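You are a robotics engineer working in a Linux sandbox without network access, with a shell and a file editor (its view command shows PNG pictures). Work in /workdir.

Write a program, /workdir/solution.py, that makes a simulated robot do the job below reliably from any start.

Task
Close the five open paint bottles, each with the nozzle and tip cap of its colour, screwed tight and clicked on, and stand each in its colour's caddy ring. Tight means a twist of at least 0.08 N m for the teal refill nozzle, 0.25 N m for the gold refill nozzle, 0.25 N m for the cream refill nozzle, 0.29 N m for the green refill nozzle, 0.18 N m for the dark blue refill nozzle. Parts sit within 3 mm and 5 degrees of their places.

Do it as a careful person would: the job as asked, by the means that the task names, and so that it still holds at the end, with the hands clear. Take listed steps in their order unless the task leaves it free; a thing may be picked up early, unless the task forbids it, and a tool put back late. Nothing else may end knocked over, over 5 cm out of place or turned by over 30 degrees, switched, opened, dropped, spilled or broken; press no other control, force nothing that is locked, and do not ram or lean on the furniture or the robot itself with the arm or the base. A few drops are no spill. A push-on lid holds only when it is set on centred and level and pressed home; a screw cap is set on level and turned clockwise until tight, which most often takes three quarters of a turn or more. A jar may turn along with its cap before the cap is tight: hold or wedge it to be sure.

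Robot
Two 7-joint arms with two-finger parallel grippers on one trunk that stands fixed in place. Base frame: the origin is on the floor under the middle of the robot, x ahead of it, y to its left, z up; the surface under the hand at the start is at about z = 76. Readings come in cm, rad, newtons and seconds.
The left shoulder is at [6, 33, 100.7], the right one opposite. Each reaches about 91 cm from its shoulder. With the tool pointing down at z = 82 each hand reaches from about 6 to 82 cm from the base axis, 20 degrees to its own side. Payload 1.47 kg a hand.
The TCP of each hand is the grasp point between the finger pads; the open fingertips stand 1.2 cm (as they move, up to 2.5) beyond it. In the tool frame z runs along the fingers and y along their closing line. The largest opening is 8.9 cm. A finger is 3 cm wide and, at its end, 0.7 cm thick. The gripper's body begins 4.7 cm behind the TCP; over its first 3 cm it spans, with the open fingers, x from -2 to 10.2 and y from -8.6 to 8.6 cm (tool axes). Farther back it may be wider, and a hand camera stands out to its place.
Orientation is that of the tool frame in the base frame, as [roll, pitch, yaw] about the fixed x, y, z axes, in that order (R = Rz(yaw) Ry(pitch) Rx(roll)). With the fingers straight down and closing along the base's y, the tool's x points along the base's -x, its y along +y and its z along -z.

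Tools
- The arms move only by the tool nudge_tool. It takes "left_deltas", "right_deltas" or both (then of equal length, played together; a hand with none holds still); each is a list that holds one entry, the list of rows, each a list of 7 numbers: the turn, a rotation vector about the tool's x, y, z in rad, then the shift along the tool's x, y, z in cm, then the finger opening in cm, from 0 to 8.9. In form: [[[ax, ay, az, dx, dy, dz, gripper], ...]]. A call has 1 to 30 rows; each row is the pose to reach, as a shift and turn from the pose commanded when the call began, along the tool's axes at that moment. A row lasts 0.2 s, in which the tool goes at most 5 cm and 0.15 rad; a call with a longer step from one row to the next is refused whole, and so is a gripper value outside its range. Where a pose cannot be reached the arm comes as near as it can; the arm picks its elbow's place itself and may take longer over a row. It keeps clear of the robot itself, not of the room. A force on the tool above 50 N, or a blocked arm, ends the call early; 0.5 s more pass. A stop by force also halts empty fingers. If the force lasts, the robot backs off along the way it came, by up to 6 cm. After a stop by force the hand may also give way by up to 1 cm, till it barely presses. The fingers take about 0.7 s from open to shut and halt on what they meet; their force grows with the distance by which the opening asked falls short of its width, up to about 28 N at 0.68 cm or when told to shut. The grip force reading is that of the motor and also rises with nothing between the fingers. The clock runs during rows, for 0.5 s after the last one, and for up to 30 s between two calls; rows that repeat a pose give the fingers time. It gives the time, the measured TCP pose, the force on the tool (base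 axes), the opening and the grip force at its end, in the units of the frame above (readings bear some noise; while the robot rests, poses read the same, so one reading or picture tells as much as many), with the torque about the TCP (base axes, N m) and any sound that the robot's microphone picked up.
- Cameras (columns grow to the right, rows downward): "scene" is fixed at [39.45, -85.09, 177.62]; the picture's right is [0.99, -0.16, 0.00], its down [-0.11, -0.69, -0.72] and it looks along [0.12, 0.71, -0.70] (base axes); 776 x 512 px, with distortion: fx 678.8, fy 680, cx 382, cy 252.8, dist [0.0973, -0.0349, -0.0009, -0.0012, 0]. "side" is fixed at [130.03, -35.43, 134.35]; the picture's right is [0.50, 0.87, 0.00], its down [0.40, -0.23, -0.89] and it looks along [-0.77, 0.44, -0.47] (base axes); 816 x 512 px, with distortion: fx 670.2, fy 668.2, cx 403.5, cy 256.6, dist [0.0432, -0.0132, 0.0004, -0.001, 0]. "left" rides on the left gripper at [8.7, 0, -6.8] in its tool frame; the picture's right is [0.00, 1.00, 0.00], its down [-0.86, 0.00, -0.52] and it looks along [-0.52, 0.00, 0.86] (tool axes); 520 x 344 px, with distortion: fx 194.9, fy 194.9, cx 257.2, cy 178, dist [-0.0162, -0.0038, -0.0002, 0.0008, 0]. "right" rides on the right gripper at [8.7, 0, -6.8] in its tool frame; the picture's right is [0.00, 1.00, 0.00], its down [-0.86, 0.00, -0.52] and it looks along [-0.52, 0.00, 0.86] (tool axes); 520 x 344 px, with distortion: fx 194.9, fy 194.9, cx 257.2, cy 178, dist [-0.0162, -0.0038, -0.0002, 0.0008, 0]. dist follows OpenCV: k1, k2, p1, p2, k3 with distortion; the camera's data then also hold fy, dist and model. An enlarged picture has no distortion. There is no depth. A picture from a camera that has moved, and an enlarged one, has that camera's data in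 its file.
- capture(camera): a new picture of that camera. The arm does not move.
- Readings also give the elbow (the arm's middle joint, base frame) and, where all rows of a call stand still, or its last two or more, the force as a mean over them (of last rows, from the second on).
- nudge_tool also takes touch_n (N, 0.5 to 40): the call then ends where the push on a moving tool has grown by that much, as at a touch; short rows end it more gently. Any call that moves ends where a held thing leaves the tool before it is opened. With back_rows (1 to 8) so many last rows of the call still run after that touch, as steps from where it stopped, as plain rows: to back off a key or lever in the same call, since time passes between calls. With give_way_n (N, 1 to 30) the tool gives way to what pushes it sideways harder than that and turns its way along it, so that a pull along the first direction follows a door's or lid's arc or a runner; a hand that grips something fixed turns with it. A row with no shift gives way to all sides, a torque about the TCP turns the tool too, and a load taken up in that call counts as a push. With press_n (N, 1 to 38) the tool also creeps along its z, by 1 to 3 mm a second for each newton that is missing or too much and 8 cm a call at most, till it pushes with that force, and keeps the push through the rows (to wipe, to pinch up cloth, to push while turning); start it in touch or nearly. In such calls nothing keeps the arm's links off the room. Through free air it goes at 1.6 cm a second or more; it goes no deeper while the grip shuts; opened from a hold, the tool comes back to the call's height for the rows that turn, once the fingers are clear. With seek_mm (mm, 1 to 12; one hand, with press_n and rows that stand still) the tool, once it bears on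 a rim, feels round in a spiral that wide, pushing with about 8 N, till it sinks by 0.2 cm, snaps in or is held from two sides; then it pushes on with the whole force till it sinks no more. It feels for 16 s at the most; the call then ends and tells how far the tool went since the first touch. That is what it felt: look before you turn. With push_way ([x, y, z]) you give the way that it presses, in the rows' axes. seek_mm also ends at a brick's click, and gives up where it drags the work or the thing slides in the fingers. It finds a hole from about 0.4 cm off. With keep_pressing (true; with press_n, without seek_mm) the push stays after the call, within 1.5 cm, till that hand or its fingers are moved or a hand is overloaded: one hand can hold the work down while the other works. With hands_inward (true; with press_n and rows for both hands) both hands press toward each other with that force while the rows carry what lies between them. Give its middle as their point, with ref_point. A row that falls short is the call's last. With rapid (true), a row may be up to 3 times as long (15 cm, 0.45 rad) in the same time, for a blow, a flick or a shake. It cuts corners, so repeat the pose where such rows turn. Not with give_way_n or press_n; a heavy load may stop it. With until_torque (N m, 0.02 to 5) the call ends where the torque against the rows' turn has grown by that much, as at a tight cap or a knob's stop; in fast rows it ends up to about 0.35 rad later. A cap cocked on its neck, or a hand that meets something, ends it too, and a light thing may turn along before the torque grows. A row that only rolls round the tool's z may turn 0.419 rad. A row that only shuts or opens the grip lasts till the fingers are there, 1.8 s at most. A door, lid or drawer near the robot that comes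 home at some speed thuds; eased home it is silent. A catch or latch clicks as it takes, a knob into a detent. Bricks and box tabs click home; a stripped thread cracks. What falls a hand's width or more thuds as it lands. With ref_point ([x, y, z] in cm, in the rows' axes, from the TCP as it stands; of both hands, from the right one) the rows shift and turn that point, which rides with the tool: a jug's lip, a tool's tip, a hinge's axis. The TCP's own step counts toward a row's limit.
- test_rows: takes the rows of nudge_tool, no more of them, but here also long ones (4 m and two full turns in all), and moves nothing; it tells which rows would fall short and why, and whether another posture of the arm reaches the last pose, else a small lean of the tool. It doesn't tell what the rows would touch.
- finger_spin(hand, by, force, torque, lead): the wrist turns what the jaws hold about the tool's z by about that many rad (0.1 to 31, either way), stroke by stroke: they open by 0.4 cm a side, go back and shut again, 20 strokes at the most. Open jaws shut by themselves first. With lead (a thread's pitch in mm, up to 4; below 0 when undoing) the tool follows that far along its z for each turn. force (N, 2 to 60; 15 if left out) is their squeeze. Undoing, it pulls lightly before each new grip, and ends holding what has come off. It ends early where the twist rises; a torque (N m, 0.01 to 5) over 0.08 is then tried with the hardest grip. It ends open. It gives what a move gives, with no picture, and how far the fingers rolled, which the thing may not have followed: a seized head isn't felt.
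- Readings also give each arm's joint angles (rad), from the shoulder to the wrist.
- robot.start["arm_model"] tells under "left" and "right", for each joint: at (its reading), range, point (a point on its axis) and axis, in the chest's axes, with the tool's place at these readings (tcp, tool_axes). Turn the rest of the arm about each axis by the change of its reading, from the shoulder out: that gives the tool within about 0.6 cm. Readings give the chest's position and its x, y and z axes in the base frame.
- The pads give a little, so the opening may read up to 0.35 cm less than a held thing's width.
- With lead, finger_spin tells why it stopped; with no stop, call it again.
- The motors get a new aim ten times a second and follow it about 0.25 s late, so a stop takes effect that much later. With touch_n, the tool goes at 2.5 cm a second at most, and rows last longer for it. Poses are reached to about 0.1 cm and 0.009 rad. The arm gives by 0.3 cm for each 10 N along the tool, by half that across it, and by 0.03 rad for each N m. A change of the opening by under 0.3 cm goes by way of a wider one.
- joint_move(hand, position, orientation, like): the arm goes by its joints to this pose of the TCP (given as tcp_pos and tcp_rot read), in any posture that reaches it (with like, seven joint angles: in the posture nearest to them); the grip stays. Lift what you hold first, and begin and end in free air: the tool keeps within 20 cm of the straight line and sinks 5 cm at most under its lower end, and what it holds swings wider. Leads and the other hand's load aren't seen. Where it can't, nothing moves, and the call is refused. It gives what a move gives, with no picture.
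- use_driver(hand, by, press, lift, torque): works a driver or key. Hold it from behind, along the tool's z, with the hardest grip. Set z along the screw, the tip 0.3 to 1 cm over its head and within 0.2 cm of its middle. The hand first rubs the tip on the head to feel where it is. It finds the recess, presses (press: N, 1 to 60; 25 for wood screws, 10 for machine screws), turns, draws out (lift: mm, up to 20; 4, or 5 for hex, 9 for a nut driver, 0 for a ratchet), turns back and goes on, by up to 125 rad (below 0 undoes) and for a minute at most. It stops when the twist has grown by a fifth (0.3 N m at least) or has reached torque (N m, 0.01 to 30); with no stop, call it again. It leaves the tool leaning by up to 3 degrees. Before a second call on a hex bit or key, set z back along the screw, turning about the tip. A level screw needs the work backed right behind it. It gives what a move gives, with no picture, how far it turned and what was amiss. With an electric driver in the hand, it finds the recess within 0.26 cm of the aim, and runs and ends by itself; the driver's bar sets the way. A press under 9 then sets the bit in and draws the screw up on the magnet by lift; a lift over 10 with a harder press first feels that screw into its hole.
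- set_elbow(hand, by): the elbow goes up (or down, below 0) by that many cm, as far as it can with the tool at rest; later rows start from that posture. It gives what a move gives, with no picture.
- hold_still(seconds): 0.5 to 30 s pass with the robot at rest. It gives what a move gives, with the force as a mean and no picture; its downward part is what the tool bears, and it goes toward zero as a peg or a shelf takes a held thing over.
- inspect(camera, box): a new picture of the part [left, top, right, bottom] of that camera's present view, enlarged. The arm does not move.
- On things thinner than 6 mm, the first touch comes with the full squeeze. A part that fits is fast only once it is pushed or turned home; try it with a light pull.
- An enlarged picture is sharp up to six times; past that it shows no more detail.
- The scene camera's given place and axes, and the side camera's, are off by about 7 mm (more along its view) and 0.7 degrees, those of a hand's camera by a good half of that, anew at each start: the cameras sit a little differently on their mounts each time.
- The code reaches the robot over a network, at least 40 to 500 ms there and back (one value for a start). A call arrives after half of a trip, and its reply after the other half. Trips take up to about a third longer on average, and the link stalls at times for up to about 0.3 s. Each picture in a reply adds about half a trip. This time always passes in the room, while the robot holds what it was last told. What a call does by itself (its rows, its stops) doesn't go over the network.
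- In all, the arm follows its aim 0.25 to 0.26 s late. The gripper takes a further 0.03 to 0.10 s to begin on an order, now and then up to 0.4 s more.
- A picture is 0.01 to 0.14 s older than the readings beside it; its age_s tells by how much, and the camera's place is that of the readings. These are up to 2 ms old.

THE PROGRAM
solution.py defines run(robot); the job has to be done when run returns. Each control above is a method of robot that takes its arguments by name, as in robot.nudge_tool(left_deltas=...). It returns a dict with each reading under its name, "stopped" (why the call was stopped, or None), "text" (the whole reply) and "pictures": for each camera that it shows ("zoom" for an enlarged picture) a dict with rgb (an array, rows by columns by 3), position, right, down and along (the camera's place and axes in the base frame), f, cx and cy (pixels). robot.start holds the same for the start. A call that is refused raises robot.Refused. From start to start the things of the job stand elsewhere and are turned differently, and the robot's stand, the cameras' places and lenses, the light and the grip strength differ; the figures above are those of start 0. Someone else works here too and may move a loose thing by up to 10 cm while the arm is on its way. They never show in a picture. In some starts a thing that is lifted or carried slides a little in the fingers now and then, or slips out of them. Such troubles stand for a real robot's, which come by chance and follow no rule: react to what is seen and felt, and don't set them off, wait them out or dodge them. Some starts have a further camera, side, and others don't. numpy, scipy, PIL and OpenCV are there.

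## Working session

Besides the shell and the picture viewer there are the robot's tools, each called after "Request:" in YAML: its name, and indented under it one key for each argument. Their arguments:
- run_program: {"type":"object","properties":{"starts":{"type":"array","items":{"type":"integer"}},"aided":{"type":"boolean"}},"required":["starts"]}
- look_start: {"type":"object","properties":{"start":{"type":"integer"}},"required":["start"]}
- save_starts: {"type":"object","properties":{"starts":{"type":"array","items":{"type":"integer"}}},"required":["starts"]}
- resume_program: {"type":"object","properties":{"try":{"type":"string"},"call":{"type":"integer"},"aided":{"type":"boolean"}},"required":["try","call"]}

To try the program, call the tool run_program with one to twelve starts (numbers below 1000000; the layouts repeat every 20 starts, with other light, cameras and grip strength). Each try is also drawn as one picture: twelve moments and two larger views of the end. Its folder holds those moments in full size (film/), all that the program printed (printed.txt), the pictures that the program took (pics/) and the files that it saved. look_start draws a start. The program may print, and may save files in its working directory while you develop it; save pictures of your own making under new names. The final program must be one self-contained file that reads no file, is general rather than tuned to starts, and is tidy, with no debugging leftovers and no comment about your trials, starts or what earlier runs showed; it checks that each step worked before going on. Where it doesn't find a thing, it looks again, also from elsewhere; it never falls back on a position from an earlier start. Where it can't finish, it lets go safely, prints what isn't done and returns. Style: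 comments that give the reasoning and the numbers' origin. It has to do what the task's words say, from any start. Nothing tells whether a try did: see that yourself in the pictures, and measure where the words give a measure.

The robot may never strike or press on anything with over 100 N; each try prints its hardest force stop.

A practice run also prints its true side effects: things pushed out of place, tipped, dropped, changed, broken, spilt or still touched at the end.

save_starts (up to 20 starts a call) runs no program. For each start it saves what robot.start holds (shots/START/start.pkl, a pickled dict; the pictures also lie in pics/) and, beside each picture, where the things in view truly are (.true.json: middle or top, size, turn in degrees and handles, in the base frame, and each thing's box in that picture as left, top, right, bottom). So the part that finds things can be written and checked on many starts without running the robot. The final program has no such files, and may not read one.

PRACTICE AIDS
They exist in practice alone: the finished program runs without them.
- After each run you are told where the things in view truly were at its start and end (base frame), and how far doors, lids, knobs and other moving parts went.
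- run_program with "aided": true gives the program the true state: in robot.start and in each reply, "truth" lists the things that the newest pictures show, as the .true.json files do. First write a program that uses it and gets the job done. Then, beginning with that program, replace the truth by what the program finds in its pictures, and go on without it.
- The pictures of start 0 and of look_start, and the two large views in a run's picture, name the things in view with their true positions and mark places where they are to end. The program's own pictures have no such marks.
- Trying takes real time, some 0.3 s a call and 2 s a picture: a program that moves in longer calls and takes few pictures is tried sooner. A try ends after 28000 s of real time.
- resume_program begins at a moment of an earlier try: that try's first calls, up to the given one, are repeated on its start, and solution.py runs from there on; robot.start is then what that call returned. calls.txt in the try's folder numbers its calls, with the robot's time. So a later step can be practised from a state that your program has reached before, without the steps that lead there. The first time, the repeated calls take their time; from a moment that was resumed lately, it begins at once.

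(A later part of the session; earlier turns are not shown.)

Request:
run_program:
  starts: [600,605,609,611,619,503,510,515,516]
  aided: true

```text
start 600: the program ran to its end; ended at 1931 s after 851 calls; force stops 0; side effects: none; picture: runs/020_start600/film.png
truly, at the start (base frame, cm): bottle caddy middle [69.4, 15.6, 79.0], turned 105.0 degrees; teal refill bottle middle [56.0, 22.1, 82.9], turned -92.0 degrees; gold refill bottle middle [64.5, 53.0, 82.9], turned -89.0 degrees; cream refill bottle middle [72.3, 37.0, 82.9], turned 41.0 degrees; green refill bottle middle [44.6, 27.9, 82.9], turned 81.0 degrees; dark blue refill bottle middle [43.5, 38.3, 82.9], turned -29.0 degrees; teal refill nozzle middle [42.0, 0.9, 78.9], turned -135.0 degrees; teal tip cap middle [46.2, -27.2, 77.1], turned 78.0 degrees; gold refill nozzle middle [65.9, -17.1, 78.9], turned -105.0 degrees; gold tip cap middle [53.9, -13.6, 77.9], turned 42.0 degrees; cream refill nozzle middle [72.1, -13.1, 78.9], turned -113.0 degrees; cream tip cap middle [42.8, -24.3, 77.1], turned 93.0 degrees; green refill nozzle middle [56.1, -18.0, 78.9], turned -137.0 degrees; green tip cap middle [48.1, 21.7, 77.9], turned -177.0 degrees; dark blue refill nozzle middle [58.7, 13.7, 78.9], turned 145.0 degrees; dark blue tip cap middle [47.0, 1.2, 78.7], turned -12.0 degrees
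truly, at the end (base frame, cm): bottle caddy middle [69.4, 15.6, 79.0], turned 105.0 degrees; teal refill bottle middle [72.6, 4.0, 84.1], turned -154.0 degrees; gold refill bottle middle [71.0, 9.8, 84.1], turned -75.0 degrees; cream refill bottle middle [69.4, 15.5, 84.1], turned 40.0 degrees; green refill bottle middle [67.9, 21.4, 84.1], turned 136.0 degrees; dark blue refill bottle middle [66.3, 27.1, 84.1], turned 6.0 degrees; teal refill nozzle middle [72.6, 4.0, 91.2], turned -3.0 degrees; teal tip cap middle [72.6, 4.0, 92.8], turned 106.0 degrees; gold refill nozzle middle [71.0, 9.8, 91.2], turned 134.0 degrees; gold tip cap middle [71.0, 9.8, 92.8], turned 117.0 degrees; cream refill nozzle middle [69.4, 15.5, 91.2], turned 92.0 degrees; cream tip cap middle [69.4, 15.5, 92.8], turned -163.0 degrees; green refill nozzle middle [67.9, 21.4, 91.2], turned -119.0 degrees; green tip cap middle [67.9, 21.4, 92.8], turned -122.0 degrees; dark blue refill nozzle middle [66.3, 27.1, 91.2], turned 37.0 degrees; dark blue tip cap middle [66.3, 27.1, 92.8], turned 83.0 degrees
All five bottles are closed and in their rings.
calls 851 real 3059 cpu 240

start 605: the program ran to its end; ended at 2384 s after 1363 calls; force stops 0; side effects: none; picture: runs/020_start605/film.png
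truly, at the start (base frame, cm): bottle caddy middle [62.2, 6.1, 79.0], turned -90.0 degrees; teal refill bottle middle [46.8, 12.0, 82.9], turned -95.0 degrees; gold refill bottle middle [68.1, 39.8, 82.9], turned -80.0 degrees; cream refill bottle middle [66.1, 31.4, 82.9], turned -122.0 degrees; green refill bottle middle [55.8, 41.4, 82.9], turned 103.0 degrees; dark blue refill bottle middle [37.7, 5.8, 82.9], turned 56.0 degrees; teal refill nozzle middle [48.1, -12.0, 78.9], turned -161.0 degrees; teal tip cap middle [41.1, -1.8, 77.9], turned 44.0 degrees; gold refill nozzle middle [66.2, -30.9, 78.9], turned 108.0 degrees; gold tip cap middle [54.8, -24.8, 77.9], turned -157.0 degrees; cream refill nozzle middle [61.5, -13.8, 78.9], turned 26.0 degrees; cream tip cap middle [44.5, -18.3, 78.7], turned -8.0 degrees; green refill nozzle middle [55.8, -1.1, 78.9], turned -7.0 degrees; green tip cap middle [45.0, 0.7, 77.9], turned 118.0 degrees; dark blue refill nozzle middle [51.5, -39.5, 78.1], turned -73.0 degrees; dark blue tip cap middle [39.8, 13.4, 77.9], turned -155.0 degrees
truly, at the end (base frame, cm): bottle caddy middle [62.2, 6.2, 79.0], turned -90.0 degrees; teal refill bottle middle [62.2, 18.1, 84.1], turned -152.0 degrees; gold refill bottle middle [62.2, 12.3, 84.1], turned -125.0 degrees; cream refill bottle middle [62.2, 6.2, 84.1], turned -124.0 degrees; green refill bottle middle [62.2, 0.1, 84.1], turned 129.0 degrees; dark blue refill bottle middle [62.2, -5.7, 84.1], turned 58.0 degrees; teal refill nozzle middle [62.2, 18.1, 91.2], turned -10.0 degrees; teal tip cap middle [62.2, 18.1, 92.8], turned 44.0 degrees; gold refill nozzle middle [62.2, 12.3, 91.2], turned 87.0 degrees; gold tip cap middle [62.2, 12.3, 92.8], turned 143.0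 degrees; cream refill nozzle middle [62.2, 6.2, 91.2], turned -51.0 degrees; cream tip cap middle [62.2, 6.2, 92.8], turned 130.0 degrees; green refill nozzle middle [62.2, 0.1, 91.2], turned -96.0 degrees; green tip cap middle [62.2, 0.1, 92.8], turned -142.0 degrees; dark blue refill nozzle middle [62.2, -5.7, 91.2], turned 124.0 degrees; dark blue tip cap middle [62.2, -5.7, 92.8], turned 174.0 degrees
teal: the teal cap slipped in the fingers.
cream: the cream nozzle will not go on.
gold: the gold nozzle slipped in the fingers.
gold: there is no way to carry the gold nozzle on.
All five bottles are closed and in their rings.
calls 1363 real 3962 cpu 451

start 609: the program ran to its end; ended at 2183 s after 1151 calls; force stops 0; side effects: none; picture: runs/020_start609/film.png
truly, at the start (base frame, cm): bottle caddy middle [73.0, 5.0, 79.0], turned -90.0 degrees; teal refill bottle middle [51.8, 21.2, 82.9], turned 45.0 degrees; gold refill bottle middle [67.6, 40.3, 82.9], turned -140.0 degrees; cream refill bottle middle [75.5, 25.6, 82.9], turned 40.0 degrees; green refill bottle middle [57.2, 42.4, 82.9], turned 88.0 degrees; dark blue refill bottle middle [61.9, 5.5, 82.9], turned 53.0 degrees; teal refill nozzle middle [44.9, -4.6, 78.1], turned -29.0 degrees; teal tip cap middle [56.8, -6.3, 77.9], turned 76.0 degrees; gold refill nozzle middle [76.0, -14.6, 78.9], turned -162.0 degrees; gold tip cap middle [45.8, 5.6, 77.1], turned -104.0 degrees; cream refill nozzle middle [73.4, -19.7, 78.9], turned 127.0 degrees; cream tip cap middle [51.1, -13.4, 77.9], turned -21.0 degrees; green refill nozzle middle [62.9, -26.0, 78.9], turned 91.0 degrees; green tip cap middle [68.5, -26.6, 77.9], turned 85.0 degrees; dark blue refill nozzle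 middle [61.5, -17.4, 78.9], turned -5.0 degrees; dark blue tip cap middle [51.5, -35.6, 77.1], turned -41.0 degrees
truly, at the end (base frame, cm): bottle caddy middle [73.0, 5.0, 79.0], turned -90.0 degrees; teal refill bottle middle [73.0, 17.1, 84.1], turned -25.0 degrees; gold refill bottle middle [73.0, 11.1, 84.1], turned -179.0 degrees; cream refill bottle middle [73.0, 4.9, 84.1], turned -85.0 degrees; green refill bottle middle [73.1, -1.0, 84.1], turned 73.0 degrees; dark blue refill bottle middle [73.0, -6.9, 84.1], turned 68.0 degrees; teal refill nozzle middle [73.0, 17.1, 91.2], turned 128.0 degrees; teal tip cap middle [73.0, 17.1, 92.8], turned 51.0 degrees; gold refill nozzle middle [73.0, 11.1, 91.2], turned 52.0 degrees; gold tip cap middle [73.0, 11.1, 92.8], turned -56.0 degrees; cream refill nozzle middle [73.0, 4.9, 91.2], turned 51.0 degrees; cream tip cap middle [73.0, 4.9, 92.8], turned -147.0 degrees; green refill nozzle middle [73.1, -1.0, 91.2], turned -30.0 degrees; green tip cap middle [73.1, -1.0, 92.8], turned 145.0 degrees; dark blue refill nozzle middle [73.0, -6.9, 91.2], turned -105.0 degrees; dark blue tip cap middle [73.0, -6.9, 92.8], turned -42.0 degrees
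dark blue: the fingers did not close on the dark blue nozzle.
teal: the teal cap slipped in the fingers.
cream: the cream nozzle slipped in the fingers.
All five bottles are closed and in their rings.
calls 1151 real 3882 cpu 480

start 611: the program ran to its end; ended at 1884 s after 828 calls; force stops 0; side effects: none; picture: runs/020_start611/film.png
truly, at the start (base frame, cm): bottle caddy middle [70.1, -2.6, 79.0], turned 86.0 degrees; teal refill bottle middle [44.4, 3.3, 82.9], turned 4.0 degrees; gold refill bottle middle [64.2, 36.6, 82.9], turned -48.0 degrees; cream refill bottle middle [73.8, 17.0, 82.9], turned 93.0 degrees; green refill bottle middle [62.9, 25.1, 82.9], turned 98.0 degrees; dark blue refill bottle middle [53.5, 6.2, 82.9], turned -84.0 degrees; teal refill nozzle middle [61.3, -5.6, 78.9], turned -74.0 degrees; teal tip cap middle [61.9, -11.0, 77.9], turned -10.0 degrees; gold refill nozzle middle [65.4, -37.7, 78.9], turned -4.0 degrees; gold tip cap middle [47.8, -39.7, 77.1], turned -35.0 degrees; cream refill nozzle middle [64.1, -31.3, 78.9], turned 89.0 degrees; cream tip cap middle [41.7, -38.9, 77.1], turned 67.0 degrees; green refill nozzle middle [61.0, -48.1, 78.1], turned 134.0 degrees; green tip cap middle [56.8, 12.0, 77.9], turned 120.0 degrees; dark blue refill nozzle middle [60.3, -42.9, 78.1], turned 164.0 degrees; dark blue tip cap middle [42.1, -4.2, 77.9], turned 123.0 degrees
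truly, at the end (base frame, cm): bottle caddy middle [70.1, -2.6, 79.0], turned 86.0 degrees; teal refill bottle middle [69.3, -14.6, 84.1], turned -5.0 degrees; gold refill bottle middle [69.6, -8.5, 84.1], turned -145.0 degrees; cream refill bottle middle [70.1, -2.7, 84.1], turned -62.0 degrees; green refill bottle middle [70.5, 3.5, 84.1], turned 50.0 degrees; dark blue refill bottle middle [70.9, 9.4, 84.1], turned -33.0 degrees; teal refill nozzle middle [69.3, -14.6, 91.2], turned 112.0 degrees; teal tip cap middle [69.3, -14.6, 92.8], turned -2.0 degrees; gold refill nozzle middle [69.6, -8.5, 91.2], turned -179.0 degrees; gold tip cap middle [69.6, -8.5, 92.8], turned 48.0 degrees; cream refill nozzle middle [70.1, -2.7, 91.2], turned -119.0 degrees; cream tip cap middle [70.1, -2.7, 92.8], turned 167.0 degrees; green refill nozzle middle [70.5, 3.5, 91.2], turned -86.0 degrees; green tip cap middle [70.5, 3.5, 92.8], turned 102.0 degrees; dark blue refill nozzle middle [70.9, 9.4, 91.2], turned 160.0 degrees; dark blue tip cap middle [70.9, 9.4, 92.8], turned -155.0 degrees
All five bottles are closed and in their rings.
calls 828 real 3237 cpu 235

start 619: the program ran to its end; ended at 2134 s after 1068 calls; force stops 0; side effects: none; picture: runs/020_start619/film.png
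truly, at the start (base frame, cm): bottle caddy middle [67.2, 17.3, 79.0], turned 90.0 degrees; teal refill bottle middle [55.9, 9.0, 82.9], turned -96.0 degrees; gold refill bottle middle [72.1, 52.4, 82.9], turned 154.0 degrees; cream refill bottle middle [73.9, 38.2, 82.9], turned -150.0 degrees; green refill bottle middle [46.5, 37.7, 82.9], turned 0.0 degrees; dark blue refill bottle middle [53.9, 53.8, 82.9], turned 82.0 degrees; teal refill nozzle middle [58.3, 14.1, 78.9], turned 170.0 degrees; teal tip cap middle [54.9, -18.0, 77.9], turned -45.0 degrees; gold refill nozzle middle [75.8, -13.7, 78.9], turned -80.0 degrees; gold tip cap middle [46.1, -2.0, 77.9], turned 50.0 degrees; cream refill nozzle middle [74.5, -5.0, 78.9], turned 129.0 degrees; cream tip cap middle [49.7, -26.0, 77.1], turned 2.0 degrees; green refill nozzle middle [40.3, 6.6, 78.1], turned -53.0 degrees; green tip cap middle [57.5, -7.0, 77.9], turned 142.0 degrees; dark blue refill nozzle middle [60.8, -15.6, 78.9], turned 9.0 degrees; dark blue tip cap middle [49.7, 14.6, 77.9], turned 150.0 degrees
truly, at the end (base frame, cm): bottle caddy middle [67.2, 17.3, 79.0], turned 90.0 degrees; teal refill bottle middle [67.1, 5.3, 84.1], turned -107.0 degrees; gold refill bottle middle [67.2, 11.4, 84.1], turned -132.0 degrees; cream refill bottle middle [67.3, 17.2, 84.1], turned -114.0 degrees; green refill bottle middle [67.2, 23.2, 84.1], turned -8.0 degrees; dark blue refill bottle middle [67.2, 29.3, 84.1], turned 92.0 degrees; teal refill nozzle middle [67.1, 5.3, 91.2], turned -52.0 degrees; teal tip cap middle [67.1, 5.3, 92.8], turned 6.0 degrees; gold refill nozzle middle [67.2, 11.4, 91.2], turned -116.0 degrees; gold tip cap middle [67.2, 11.4, 92.8], turned 153.0 degrees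; cream refill nozzle middle [67.3, 17.2, 91.2], turned 44.0 degrees; cream tip cap middle [67.3, 17.2, 92.8], turned -115.0 degrees; green refill nozzle middle [67.2, 23.2, 91.2], turned -5.0 degrees; green tip cap middle [67.2, 23.2, 92.8], turned 149.0 degrees; dark blue refill nozzle middle [67.2, 29.3, 91.2], turned -20.0 degrees; dark blue tip cap middle [67.2, 29.3, 92.8], turned -153.0 degrees
green: the green nozzle slipped in the fingers.
cream: the fingers did not close on the cream cap.
All five bottles are closed and in their rings.
calls 1068 real 3532 cpu 286

start 503: the program ran to its end; ended at 1597 s after 810 calls; force stops 0; side effects: none; picture: runs/020_start503/film.png
truly, at the start (base frame, cm): bottle caddy middle [68.6, 10.9, 79.0], turned -92.0 degrees; teal refill bottle middle [59.6, 17.6, 82.9], turned 154.0 degrees; gold refill bottle middle [72.3, 44.5, 82.9], turned 111.0 degrees; cream refill bottle middle [66.0, 33.0, 82.9], turned 152.0 degrees; green refill bottle middle [44.3, 14.4, 82.9], turned 10.0 degrees; dark blue refill bottle middle [54.2, 26.7, 82.9], turned 142.0 degrees; teal refill nozzle middle [55.6, -3.9, 78.9], turned -143.0 degrees; teal tip cap middle [56.5, -15.0, 77.9], turned 105.0 degrees; gold refill nozzle middle [73.1, -16.9, 78.9], turned -103.0 degrees; gold tip cap middle [53.7, 5.3, 77.9], turned 93.0 degrees; cream refill nozzle middle [81.3, 3.5, 76.9], turned -111.0 degrees; cream tip cap middle [56.9, -23.0, 77.9], turned -130.0 degrees; green refill nozzle middle [44.2, -0.7, 78.9], turned -8.0 degrees; green tip cap middle [56.8, 5.2, 77.9], turned 19.0 degrees; dark blue refill nozzle middle [40.0, -15.4, 78.1], turned -160.0 degrees; dark blue tip cap middle [47.9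, -17.9, 78.7], turned 89.0 degrees
truly, at the end (base frame, cm): bottle caddy middle [68.6, 10.9, 79.0], turned -92.0 degrees; teal refill bottle middle [69.1, 22.8, 84.1], turned 144.0 degrees; gold refill bottle middle [68.9, 16.9, 84.1], turned 36.0 degrees; cream refill bottle middle [68.7, 10.9, 84.1], turned -109.0 degrees; green refill bottle middle [68.5, 4.9, 84.1], turned -47.0 degrees; dark blue refill bottle middle [68.3, -1.1, 84.1], turned 151.0 degrees; teal refill nozzle middle [69.1, 22.8, 91.2], turned 41.0 degrees; teal tip cap middle [69.1, 22.8, 92.8], turned -145.0 degrees; gold refill nozzle middle [68.9, 16.9, 91.2], turned 145.0 degrees; gold tip cap middle [68.9, 16.9, 92.8], turned 92.0 degrees; cream refill nozzle middle [68.7, 10.9, 91.2], turned 8.0 degrees; cream tip cap middle [68.7, 10.9, 92.8], turned -59.0 degrees; green refill nozzle middle [68.5, 4.9, 91.2], turned 137.0 degrees; green tip cap middle [68.5, 4.9, 92.8], turned -22.0 degrees; dark blue refill nozzle middle [68.3, -1.1, 91.2], turned 123.0 degrees; dark blue tip cap middle [68.3, -1.1, 92.8], turned 99.0 degrees
All five bottles are closed and in their rings.
calls 810 real 2538 cpu 149

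start 510: the program ran to its end; ended at 1820 s after 973 calls; force stops 0; side effects: none; picture: runs/020_start510/film.png
truly, at the start (base frame, cm): bottle caddy middle [67.8, -9.3, 79.0], turned -85.0 degrees; teal refill bottle middle [58.1, 32.1, 82.9], turned -174.0 degrees; gold refill bottle middle [71.7, 22.7, 82.9], turned 26.0 degrees; cream refill bottle middle [70.7, 31.0, 82.9], turned 53.0 degrees; green refill bottle middle [46.2, 4.5, 82.9], turned 35.0 degrees; dark blue refill bottle middle [43.7, 25.9, 82.9], turned -141.0 degrees; teal refill nozzle middle [53.0, -8.5, 78.9], turned -172.0 degrees; teal tip cap middle [41.6, -32.0, 77.9], turned -19.0 degrees; gold refill nozzle middle [68.1, -43.2, 78.9], turned -7.0 degrees; gold tip cap middle [59.2, -39.5, 77.9], turned -2.0 degrees; cream refill nozzle middle [71.2, -37.4, 78.9], turned 9.0 degrees; cream tip cap middle [43.8, -29.5, 77.9], turned -173.0 degrees; green refill nozzle middle [57.4, -17.2, 78.9], turned -127.0 degrees; green tip cap middle [48.1, -14.6, 77.9], turned -47.0 degrees; dark blue refill nozzle middle [48.4, -4.0, 78.9], turned 118.0 degrees; dark blue tip cap middle [59.3, -44.7, 76.6], turned 179.0 degrees
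truly, at the end (base frame, cm): bottle caddy middle [67.8, -9.3, 79.0], turned -85.0 degrees; teal refill bottle middle [66.7, 2.7, 84.1], turned 113.0 degrees; gold refill bottle middle [67.1, -3.3, 84.1], turned 19.0 degrees; cream refill bottle middle [67.8, -9.3, 84.1], turned -57.0 degrees; green refill bottle middle [68.4, -15.2, 84.1], turned 18.0 degrees; dark blue refill bottle middle [68.8, -21.3, 84.1], turned -166.0 degrees; teal refill nozzle middle [66.7, 2.7, 91.2], turned -25.0 degrees; teal tip cap middle [66.7, 2.7, 92.8], turned 73.0 degrees; gold refill nozzle middle [67.1, -3.3, 91.2], turned -124.0 degrees; gold tip cap middle [67.1, -3.3, 92.8], turned -95.0 degrees; cream refill nozzle middle [67.8, -9.3, 91.2], turned 148.0 degrees; cream tip cap middle [67.8, -9.3, 92.8], turned -89.0 degrees; green refill nozzle middle [68.4, -15.2, 91.2], turned 73.0 degrees; green tip cap middle [68.4, -15.2, 92.8], turned -48.0 degrees; dark blue refill nozzle middle [68.8, -21.3, 91.2], turned -67.0 degrees; dark blue tip cap middle [68.8, -21.3, 92.8], turned 16.0 degrees
dark blue: the dark blue cap is the other way round.
gold: the gold nozzle slipped in the fingers.
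cream: the fingers did not close on the cream nozzle.
All five bottles are closed and in their rings.
calls 973 real 3122 cpu 304

start 515: the program ran to its end; ended at 1549 s after 748 calls; force stops 0; side effects: none; picture: runs/020_start515/film.png
truly, at the start (base frame, cm): bottle caddy middle [68.0, 0.0, 79.0], turned -90.0 degrees; teal refill bottle middle [50.0, 9.4, 82.9], turned -43.0 degrees; gold refill bottle middle [76.9, 26.3, 82.6], turned 178.0 degrees; cream refill bottle middle [64.7, 31.0, 82.9], turned -164.0 degrees; green refill bottle middle [59.1, 14.0, 82.9], turned -167.0 degrees; dark blue refill bottle middle [51.1, 46.4, 78.2], turned -180.0 degrees; teal refill nozzle middle [58.1, -34.0, 78.9], turned -118.0 degrees; teal tip cap middle [58.4, -39.1, 77.1], turned 89.0 degrees; gold refill nozzle middle [74.9, -27.5, 78.9], turned -4.0 degrees; gold tip cap middle [44.3, 13.4, 77.9], turned -101.0 degrees; cream refill nozzle middle [66.9, -20.4, 78.9], turned 25.0 degrees; cream tip cap middle [55.2, -2.8, 77.9], turned -90.0 degrees; green refill nozzle middle [63.4, -33.5, 78.9], turned 119.0 degrees; green tip cap middle [52.4, -3.4, 77.9], turned 57.0 degrees; dark blue refill nozzle middle [56.4, -25.8, 78.9], turned 94.0 degrees; dark blue tip cap middle [59.6, -9.9, 77.9], turned 163.0 degrees
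truly, at the end (base frame, cm): bottle caddy middle [68.0, 0.0, 79.0], turned -90.0 degrees; teal refill bottle middle [68.0, 12.0, 84.1], turned -60.0 degrees; gold refill bottle middle [68.0, 6.0, 84.1], turned -20.0 degrees; cream refill bottle middle [68.1, 0.0, 84.1], turned 156.0 degrees; green refill bottle middle [68.1, -6.0, 84.1], turned 143.0 degrees; dark blue refill bottle middle [68.0, -12.1, 84.1], turned 36.0 degrees; teal refill nozzle middle [68.0, 12.0, 91.2], turned 75.0 degrees; teal tip cap middle [68.0, 12.0, 92.8], turned 178.0 degrees; gold refill nozzle middle [68.0, 6.0, 91.2], turned -51.0 degrees; gold tip cap middle [68.0, 6.0, 92.8], turned 1.0 degrees; cream refill nozzle middle [68.1, 0.0, 91.2], turned -118.0 degrees; cream tip cap middle [68.1, 0.0, 92.8], turned -100.0 degrees; green refill nozzle middle [68.1, -6.0, 91.2], turned -134.0 degrees; green tip cap middle [68.1, -6.0, 92.8], turned -16.0 degrees; dark blue refill nozzle middle [68.0, -12.1, 91.2], turned -110.0 degrees; dark blue tip cap middle [68.0, -12.1, 92.8], turned -165.0 degrees
All five bottles are closed and in their rings.
calls 748 real 2450 cpu 119

start 516: the program ran to its end; ended at 2343 s after 1077 calls; force stops 0; side effects: none; picture: runs/020_start516/film.png
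truly, at the start (base frame, cm): bottle caddy middle [58.0, 10.0, 79.0], turned -90.0 degrees; teal refill bottle middle [32.1, 21.5, 82.9], turned 4.0 degrees; gold refill bottle middle [60.9, 32.5, 82.9], turned 133.0 degrees; cream refill bottle middle [66.9, 41.2, 82.6], turned -116.0 degrees; green refill bottle middle [39.4, 22.6, 82.9], turned -65.0 degrees; dark blue refill bottle middle [32.2, 37.2, 82.9], turned -14.0 degrees; teal refill nozzle middle [35.6, -35.3, 78.1], turned -42.0 degrees; teal tip cap middle [36.0, 8.2, 77.9], turned -70.0 degrees; gold refill nozzle middle [53.1, -21.1, 78.9], turned 4.0 degrees; gold tip cap middle [44.6, 23.9, 77.9], turned -81.0 degrees; cream refill nozzle middle [56.7, -27.1, 78.9], turned -169.0 degrees; cream tip cap middle [33.0, -0.2, 77.9], turned 83.0 degrees; green refill nozzle middle [51.5, -34.2, 78.1], turned -34.0 degrees; green tip cap middle [30.8, -25.4, 77.1], turned 16.0 degrees; dark blue refill nozzle middle [47.6, -6.1, 78.9], turned -65.0 degrees; dark blue tip cap middle [52.4, -14.3, 77.9], turned -152.0 degrees
truly, at the end (base frame, cm): bottle caddy middle [58.0, 10.0, 79.0], turned -90.0 degrees; teal refill bottle middle [58.0, 22.0, 84.1], turned 31.0 degrees; gold refill bottle middle [58.0, 16.0, 84.1], turned 84.0 degrees; cream refill bottle middle [58.0, 10.0, 84.1], turned -43.0 degrees; green refill bottle middle [58.0, 4.0, 84.1], turned -92.0 degrees; dark blue refill bottle middle [58.0, -1.9, 84.1], turned -15.0 degrees; teal refill nozzle middle [58.0, 22.0, 91.2], turned -78.0 degrees; teal tip cap middle [58.0, 22.0, 92.8], turned -54.0 degrees; gold refill nozzle middle [58.0, 16.0, 91.2], turned -172.0 degrees; gold tip cap middle [58.0, 16.0, 92.8], turned -101.0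 degrees; cream refill nozzle middle [58.0, 10.0, 91.2], turned 2.0 degrees; cream tip cap middle [58.0, 10.0, 92.8], turned 98.0 degrees; green refill nozzle middle [58.0, 4.0, 91.2], turned -139.0 degrees; green tip cap middle [58.0, 4.0, 92.8], turned -100.0 degrees; dark blue refill nozzle middle [58.0, -1.9, 91.2], turned 114.0 degrees; dark blue tip cap middle [58.0, -1.9, 92.8], turned -152.0 degrees
green: the green nozzle is not where it should be.
cream: the cream bottle is not where it should be.
green: there is no way to carry the green bottle on.
All five bottles are closed and in their rings.
calls 1077 real 3686 cpu 247
```

```bash
cd /workdir; ls; ls runs | tail -30; wc -l src/*
```

```text
dev
pics
runs
shots
solution.py
src
start0
v
016_start409
016_start411
016_start413
016_start414
016_start415
016_start418
016_start419
017_start415
018_start501
018_start503
018_start504
018_start507
018_start508
018_start510
018_start512
018_start513
018_start514
018_start515
018_start516
018_start517
019_start510
020_start503
020_start510
020_start515
020_start516
020_start600
020_start605
020_start609
020_start611
020_start619
    47 src/00_head.py
   156 src/10_kin.py
   242 src/20_things.py
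   252 src/30_vision.py
   189 src/40_find.py
   212 src/45_world.py
   149 src/50_body.py
   191 src/55_eyes.py
   449 src/60_plan.py
   476 src/70_job.py
  2363 total
```

```bash
cd /workdir; for d in runs/020_*; do echo "== $d"; ls $d; grep -h SETUP $d/log.txt $d/printed.txt 2>/dev/null | head -5; done
```

```text
== runs/020_start503
calls.txt
film
film.png
log.txt
m
pics
printed.txt
solution.py
survey82.pkl
world82.pkl
SETUP None
== runs/020_start510
calls.txt
film
film.png
log.txt
m
pics
printed.txt
solution.py
survey590.pkl
survey704.pkl
survey83.pkl
world590.pkl
world704.pkl
world83.pkl
SETUP None
== runs/020_start515
calls.txt
film
film.png
log.txt
m
pics
printed.txt
solution.py
survey84.pkl
world84.pkl
SETUP None
== runs/020_start516
calls.txt
film
film.png
log.txt
m
pics
printed.txt
solution.py
survey172.pkl
survey550.pkl
survey82.pkl
survey891.pkl
world172.pkl
world550.pkl
world82.pkl
world891.pkl
SETUP None
== runs/020_start600
calls.txt
film
film.png
log.txt
m
pics
printed.txt
solution.py
survey167.pkl
survey84.pkl
world167.pkl
world84.pkl
SETUP [('strip', 1, 0), ('base', -1, 30), ('flip', 0, 0)]
SETUP no grasp teal cap
SETUP no grasp gold cap
SETUP no grasp cream cap
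SETUP done
== runs/020_start605
calls.txt
film
film.png
log.txt
m
pics
printed.txt
solution.py
survey1228.pkl
survey165.pkl
survey330.pkl
survey721.pkl
survey82.pkl
survey998.pkl
world1228.pkl
world165.pkl
world330.pkl
world721.pkl
world82.pkl
world998.pkl
SETUP [('strip', 1, 35), ('base', -1, 0), ('mat', -1, 0)]
SETUP no grasp gold cap
SETUP no grasp green cap
SETUP no grasp teal cap
SETUP done
== runs/020_start609
calls.txt
film
film.png
log.txt
m
pics
printed.txt
solution.py
survey168.pkl
survey262.pkl
survey425.pkl
survey599.pkl
survey85.pkl
world168.pkl
world262.pkl
world425.pkl
world599.pkl
world85.pkl
SETUP [('strip', -1, 10), ('mat', -1, 30), ('flip', 0, 0)]
SETUP no grasp dark blue cap
SETUP no grasp green cap
SETUP no grasp teal cap
SETUP done
== runs/020_start611
calls.txt
film
film.png
log.txt
m
pics
printed.txt
solution.py
survey166.pkl
survey83.pkl
world166.pkl
world83.pkl
SETUP [('strip', 1, 20), ('base', -1, 10), ('strip', -1, 50)]
SETUP no grasp dark blue cap
SETUP no grasp teal cap
SETUP no grasp cream cap
SETUP done
== runs/020_start619
calls.txt
film
film.png
log.txt
m
pics
printed.txt
solution.py
survey166.pkl
survey379.pkl
survey561.pkl
survey83.pkl
world166.pkl
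world379.pkl
world561.pkl
world83.pkl
SETUP [('strip', 1, 0), ('base', -1, 45), ('mat', -1, 15)]
SETUP no grasp cream cap
SETUP no grasp gold cap
SETUP no grasp green cap
SETUP done
```

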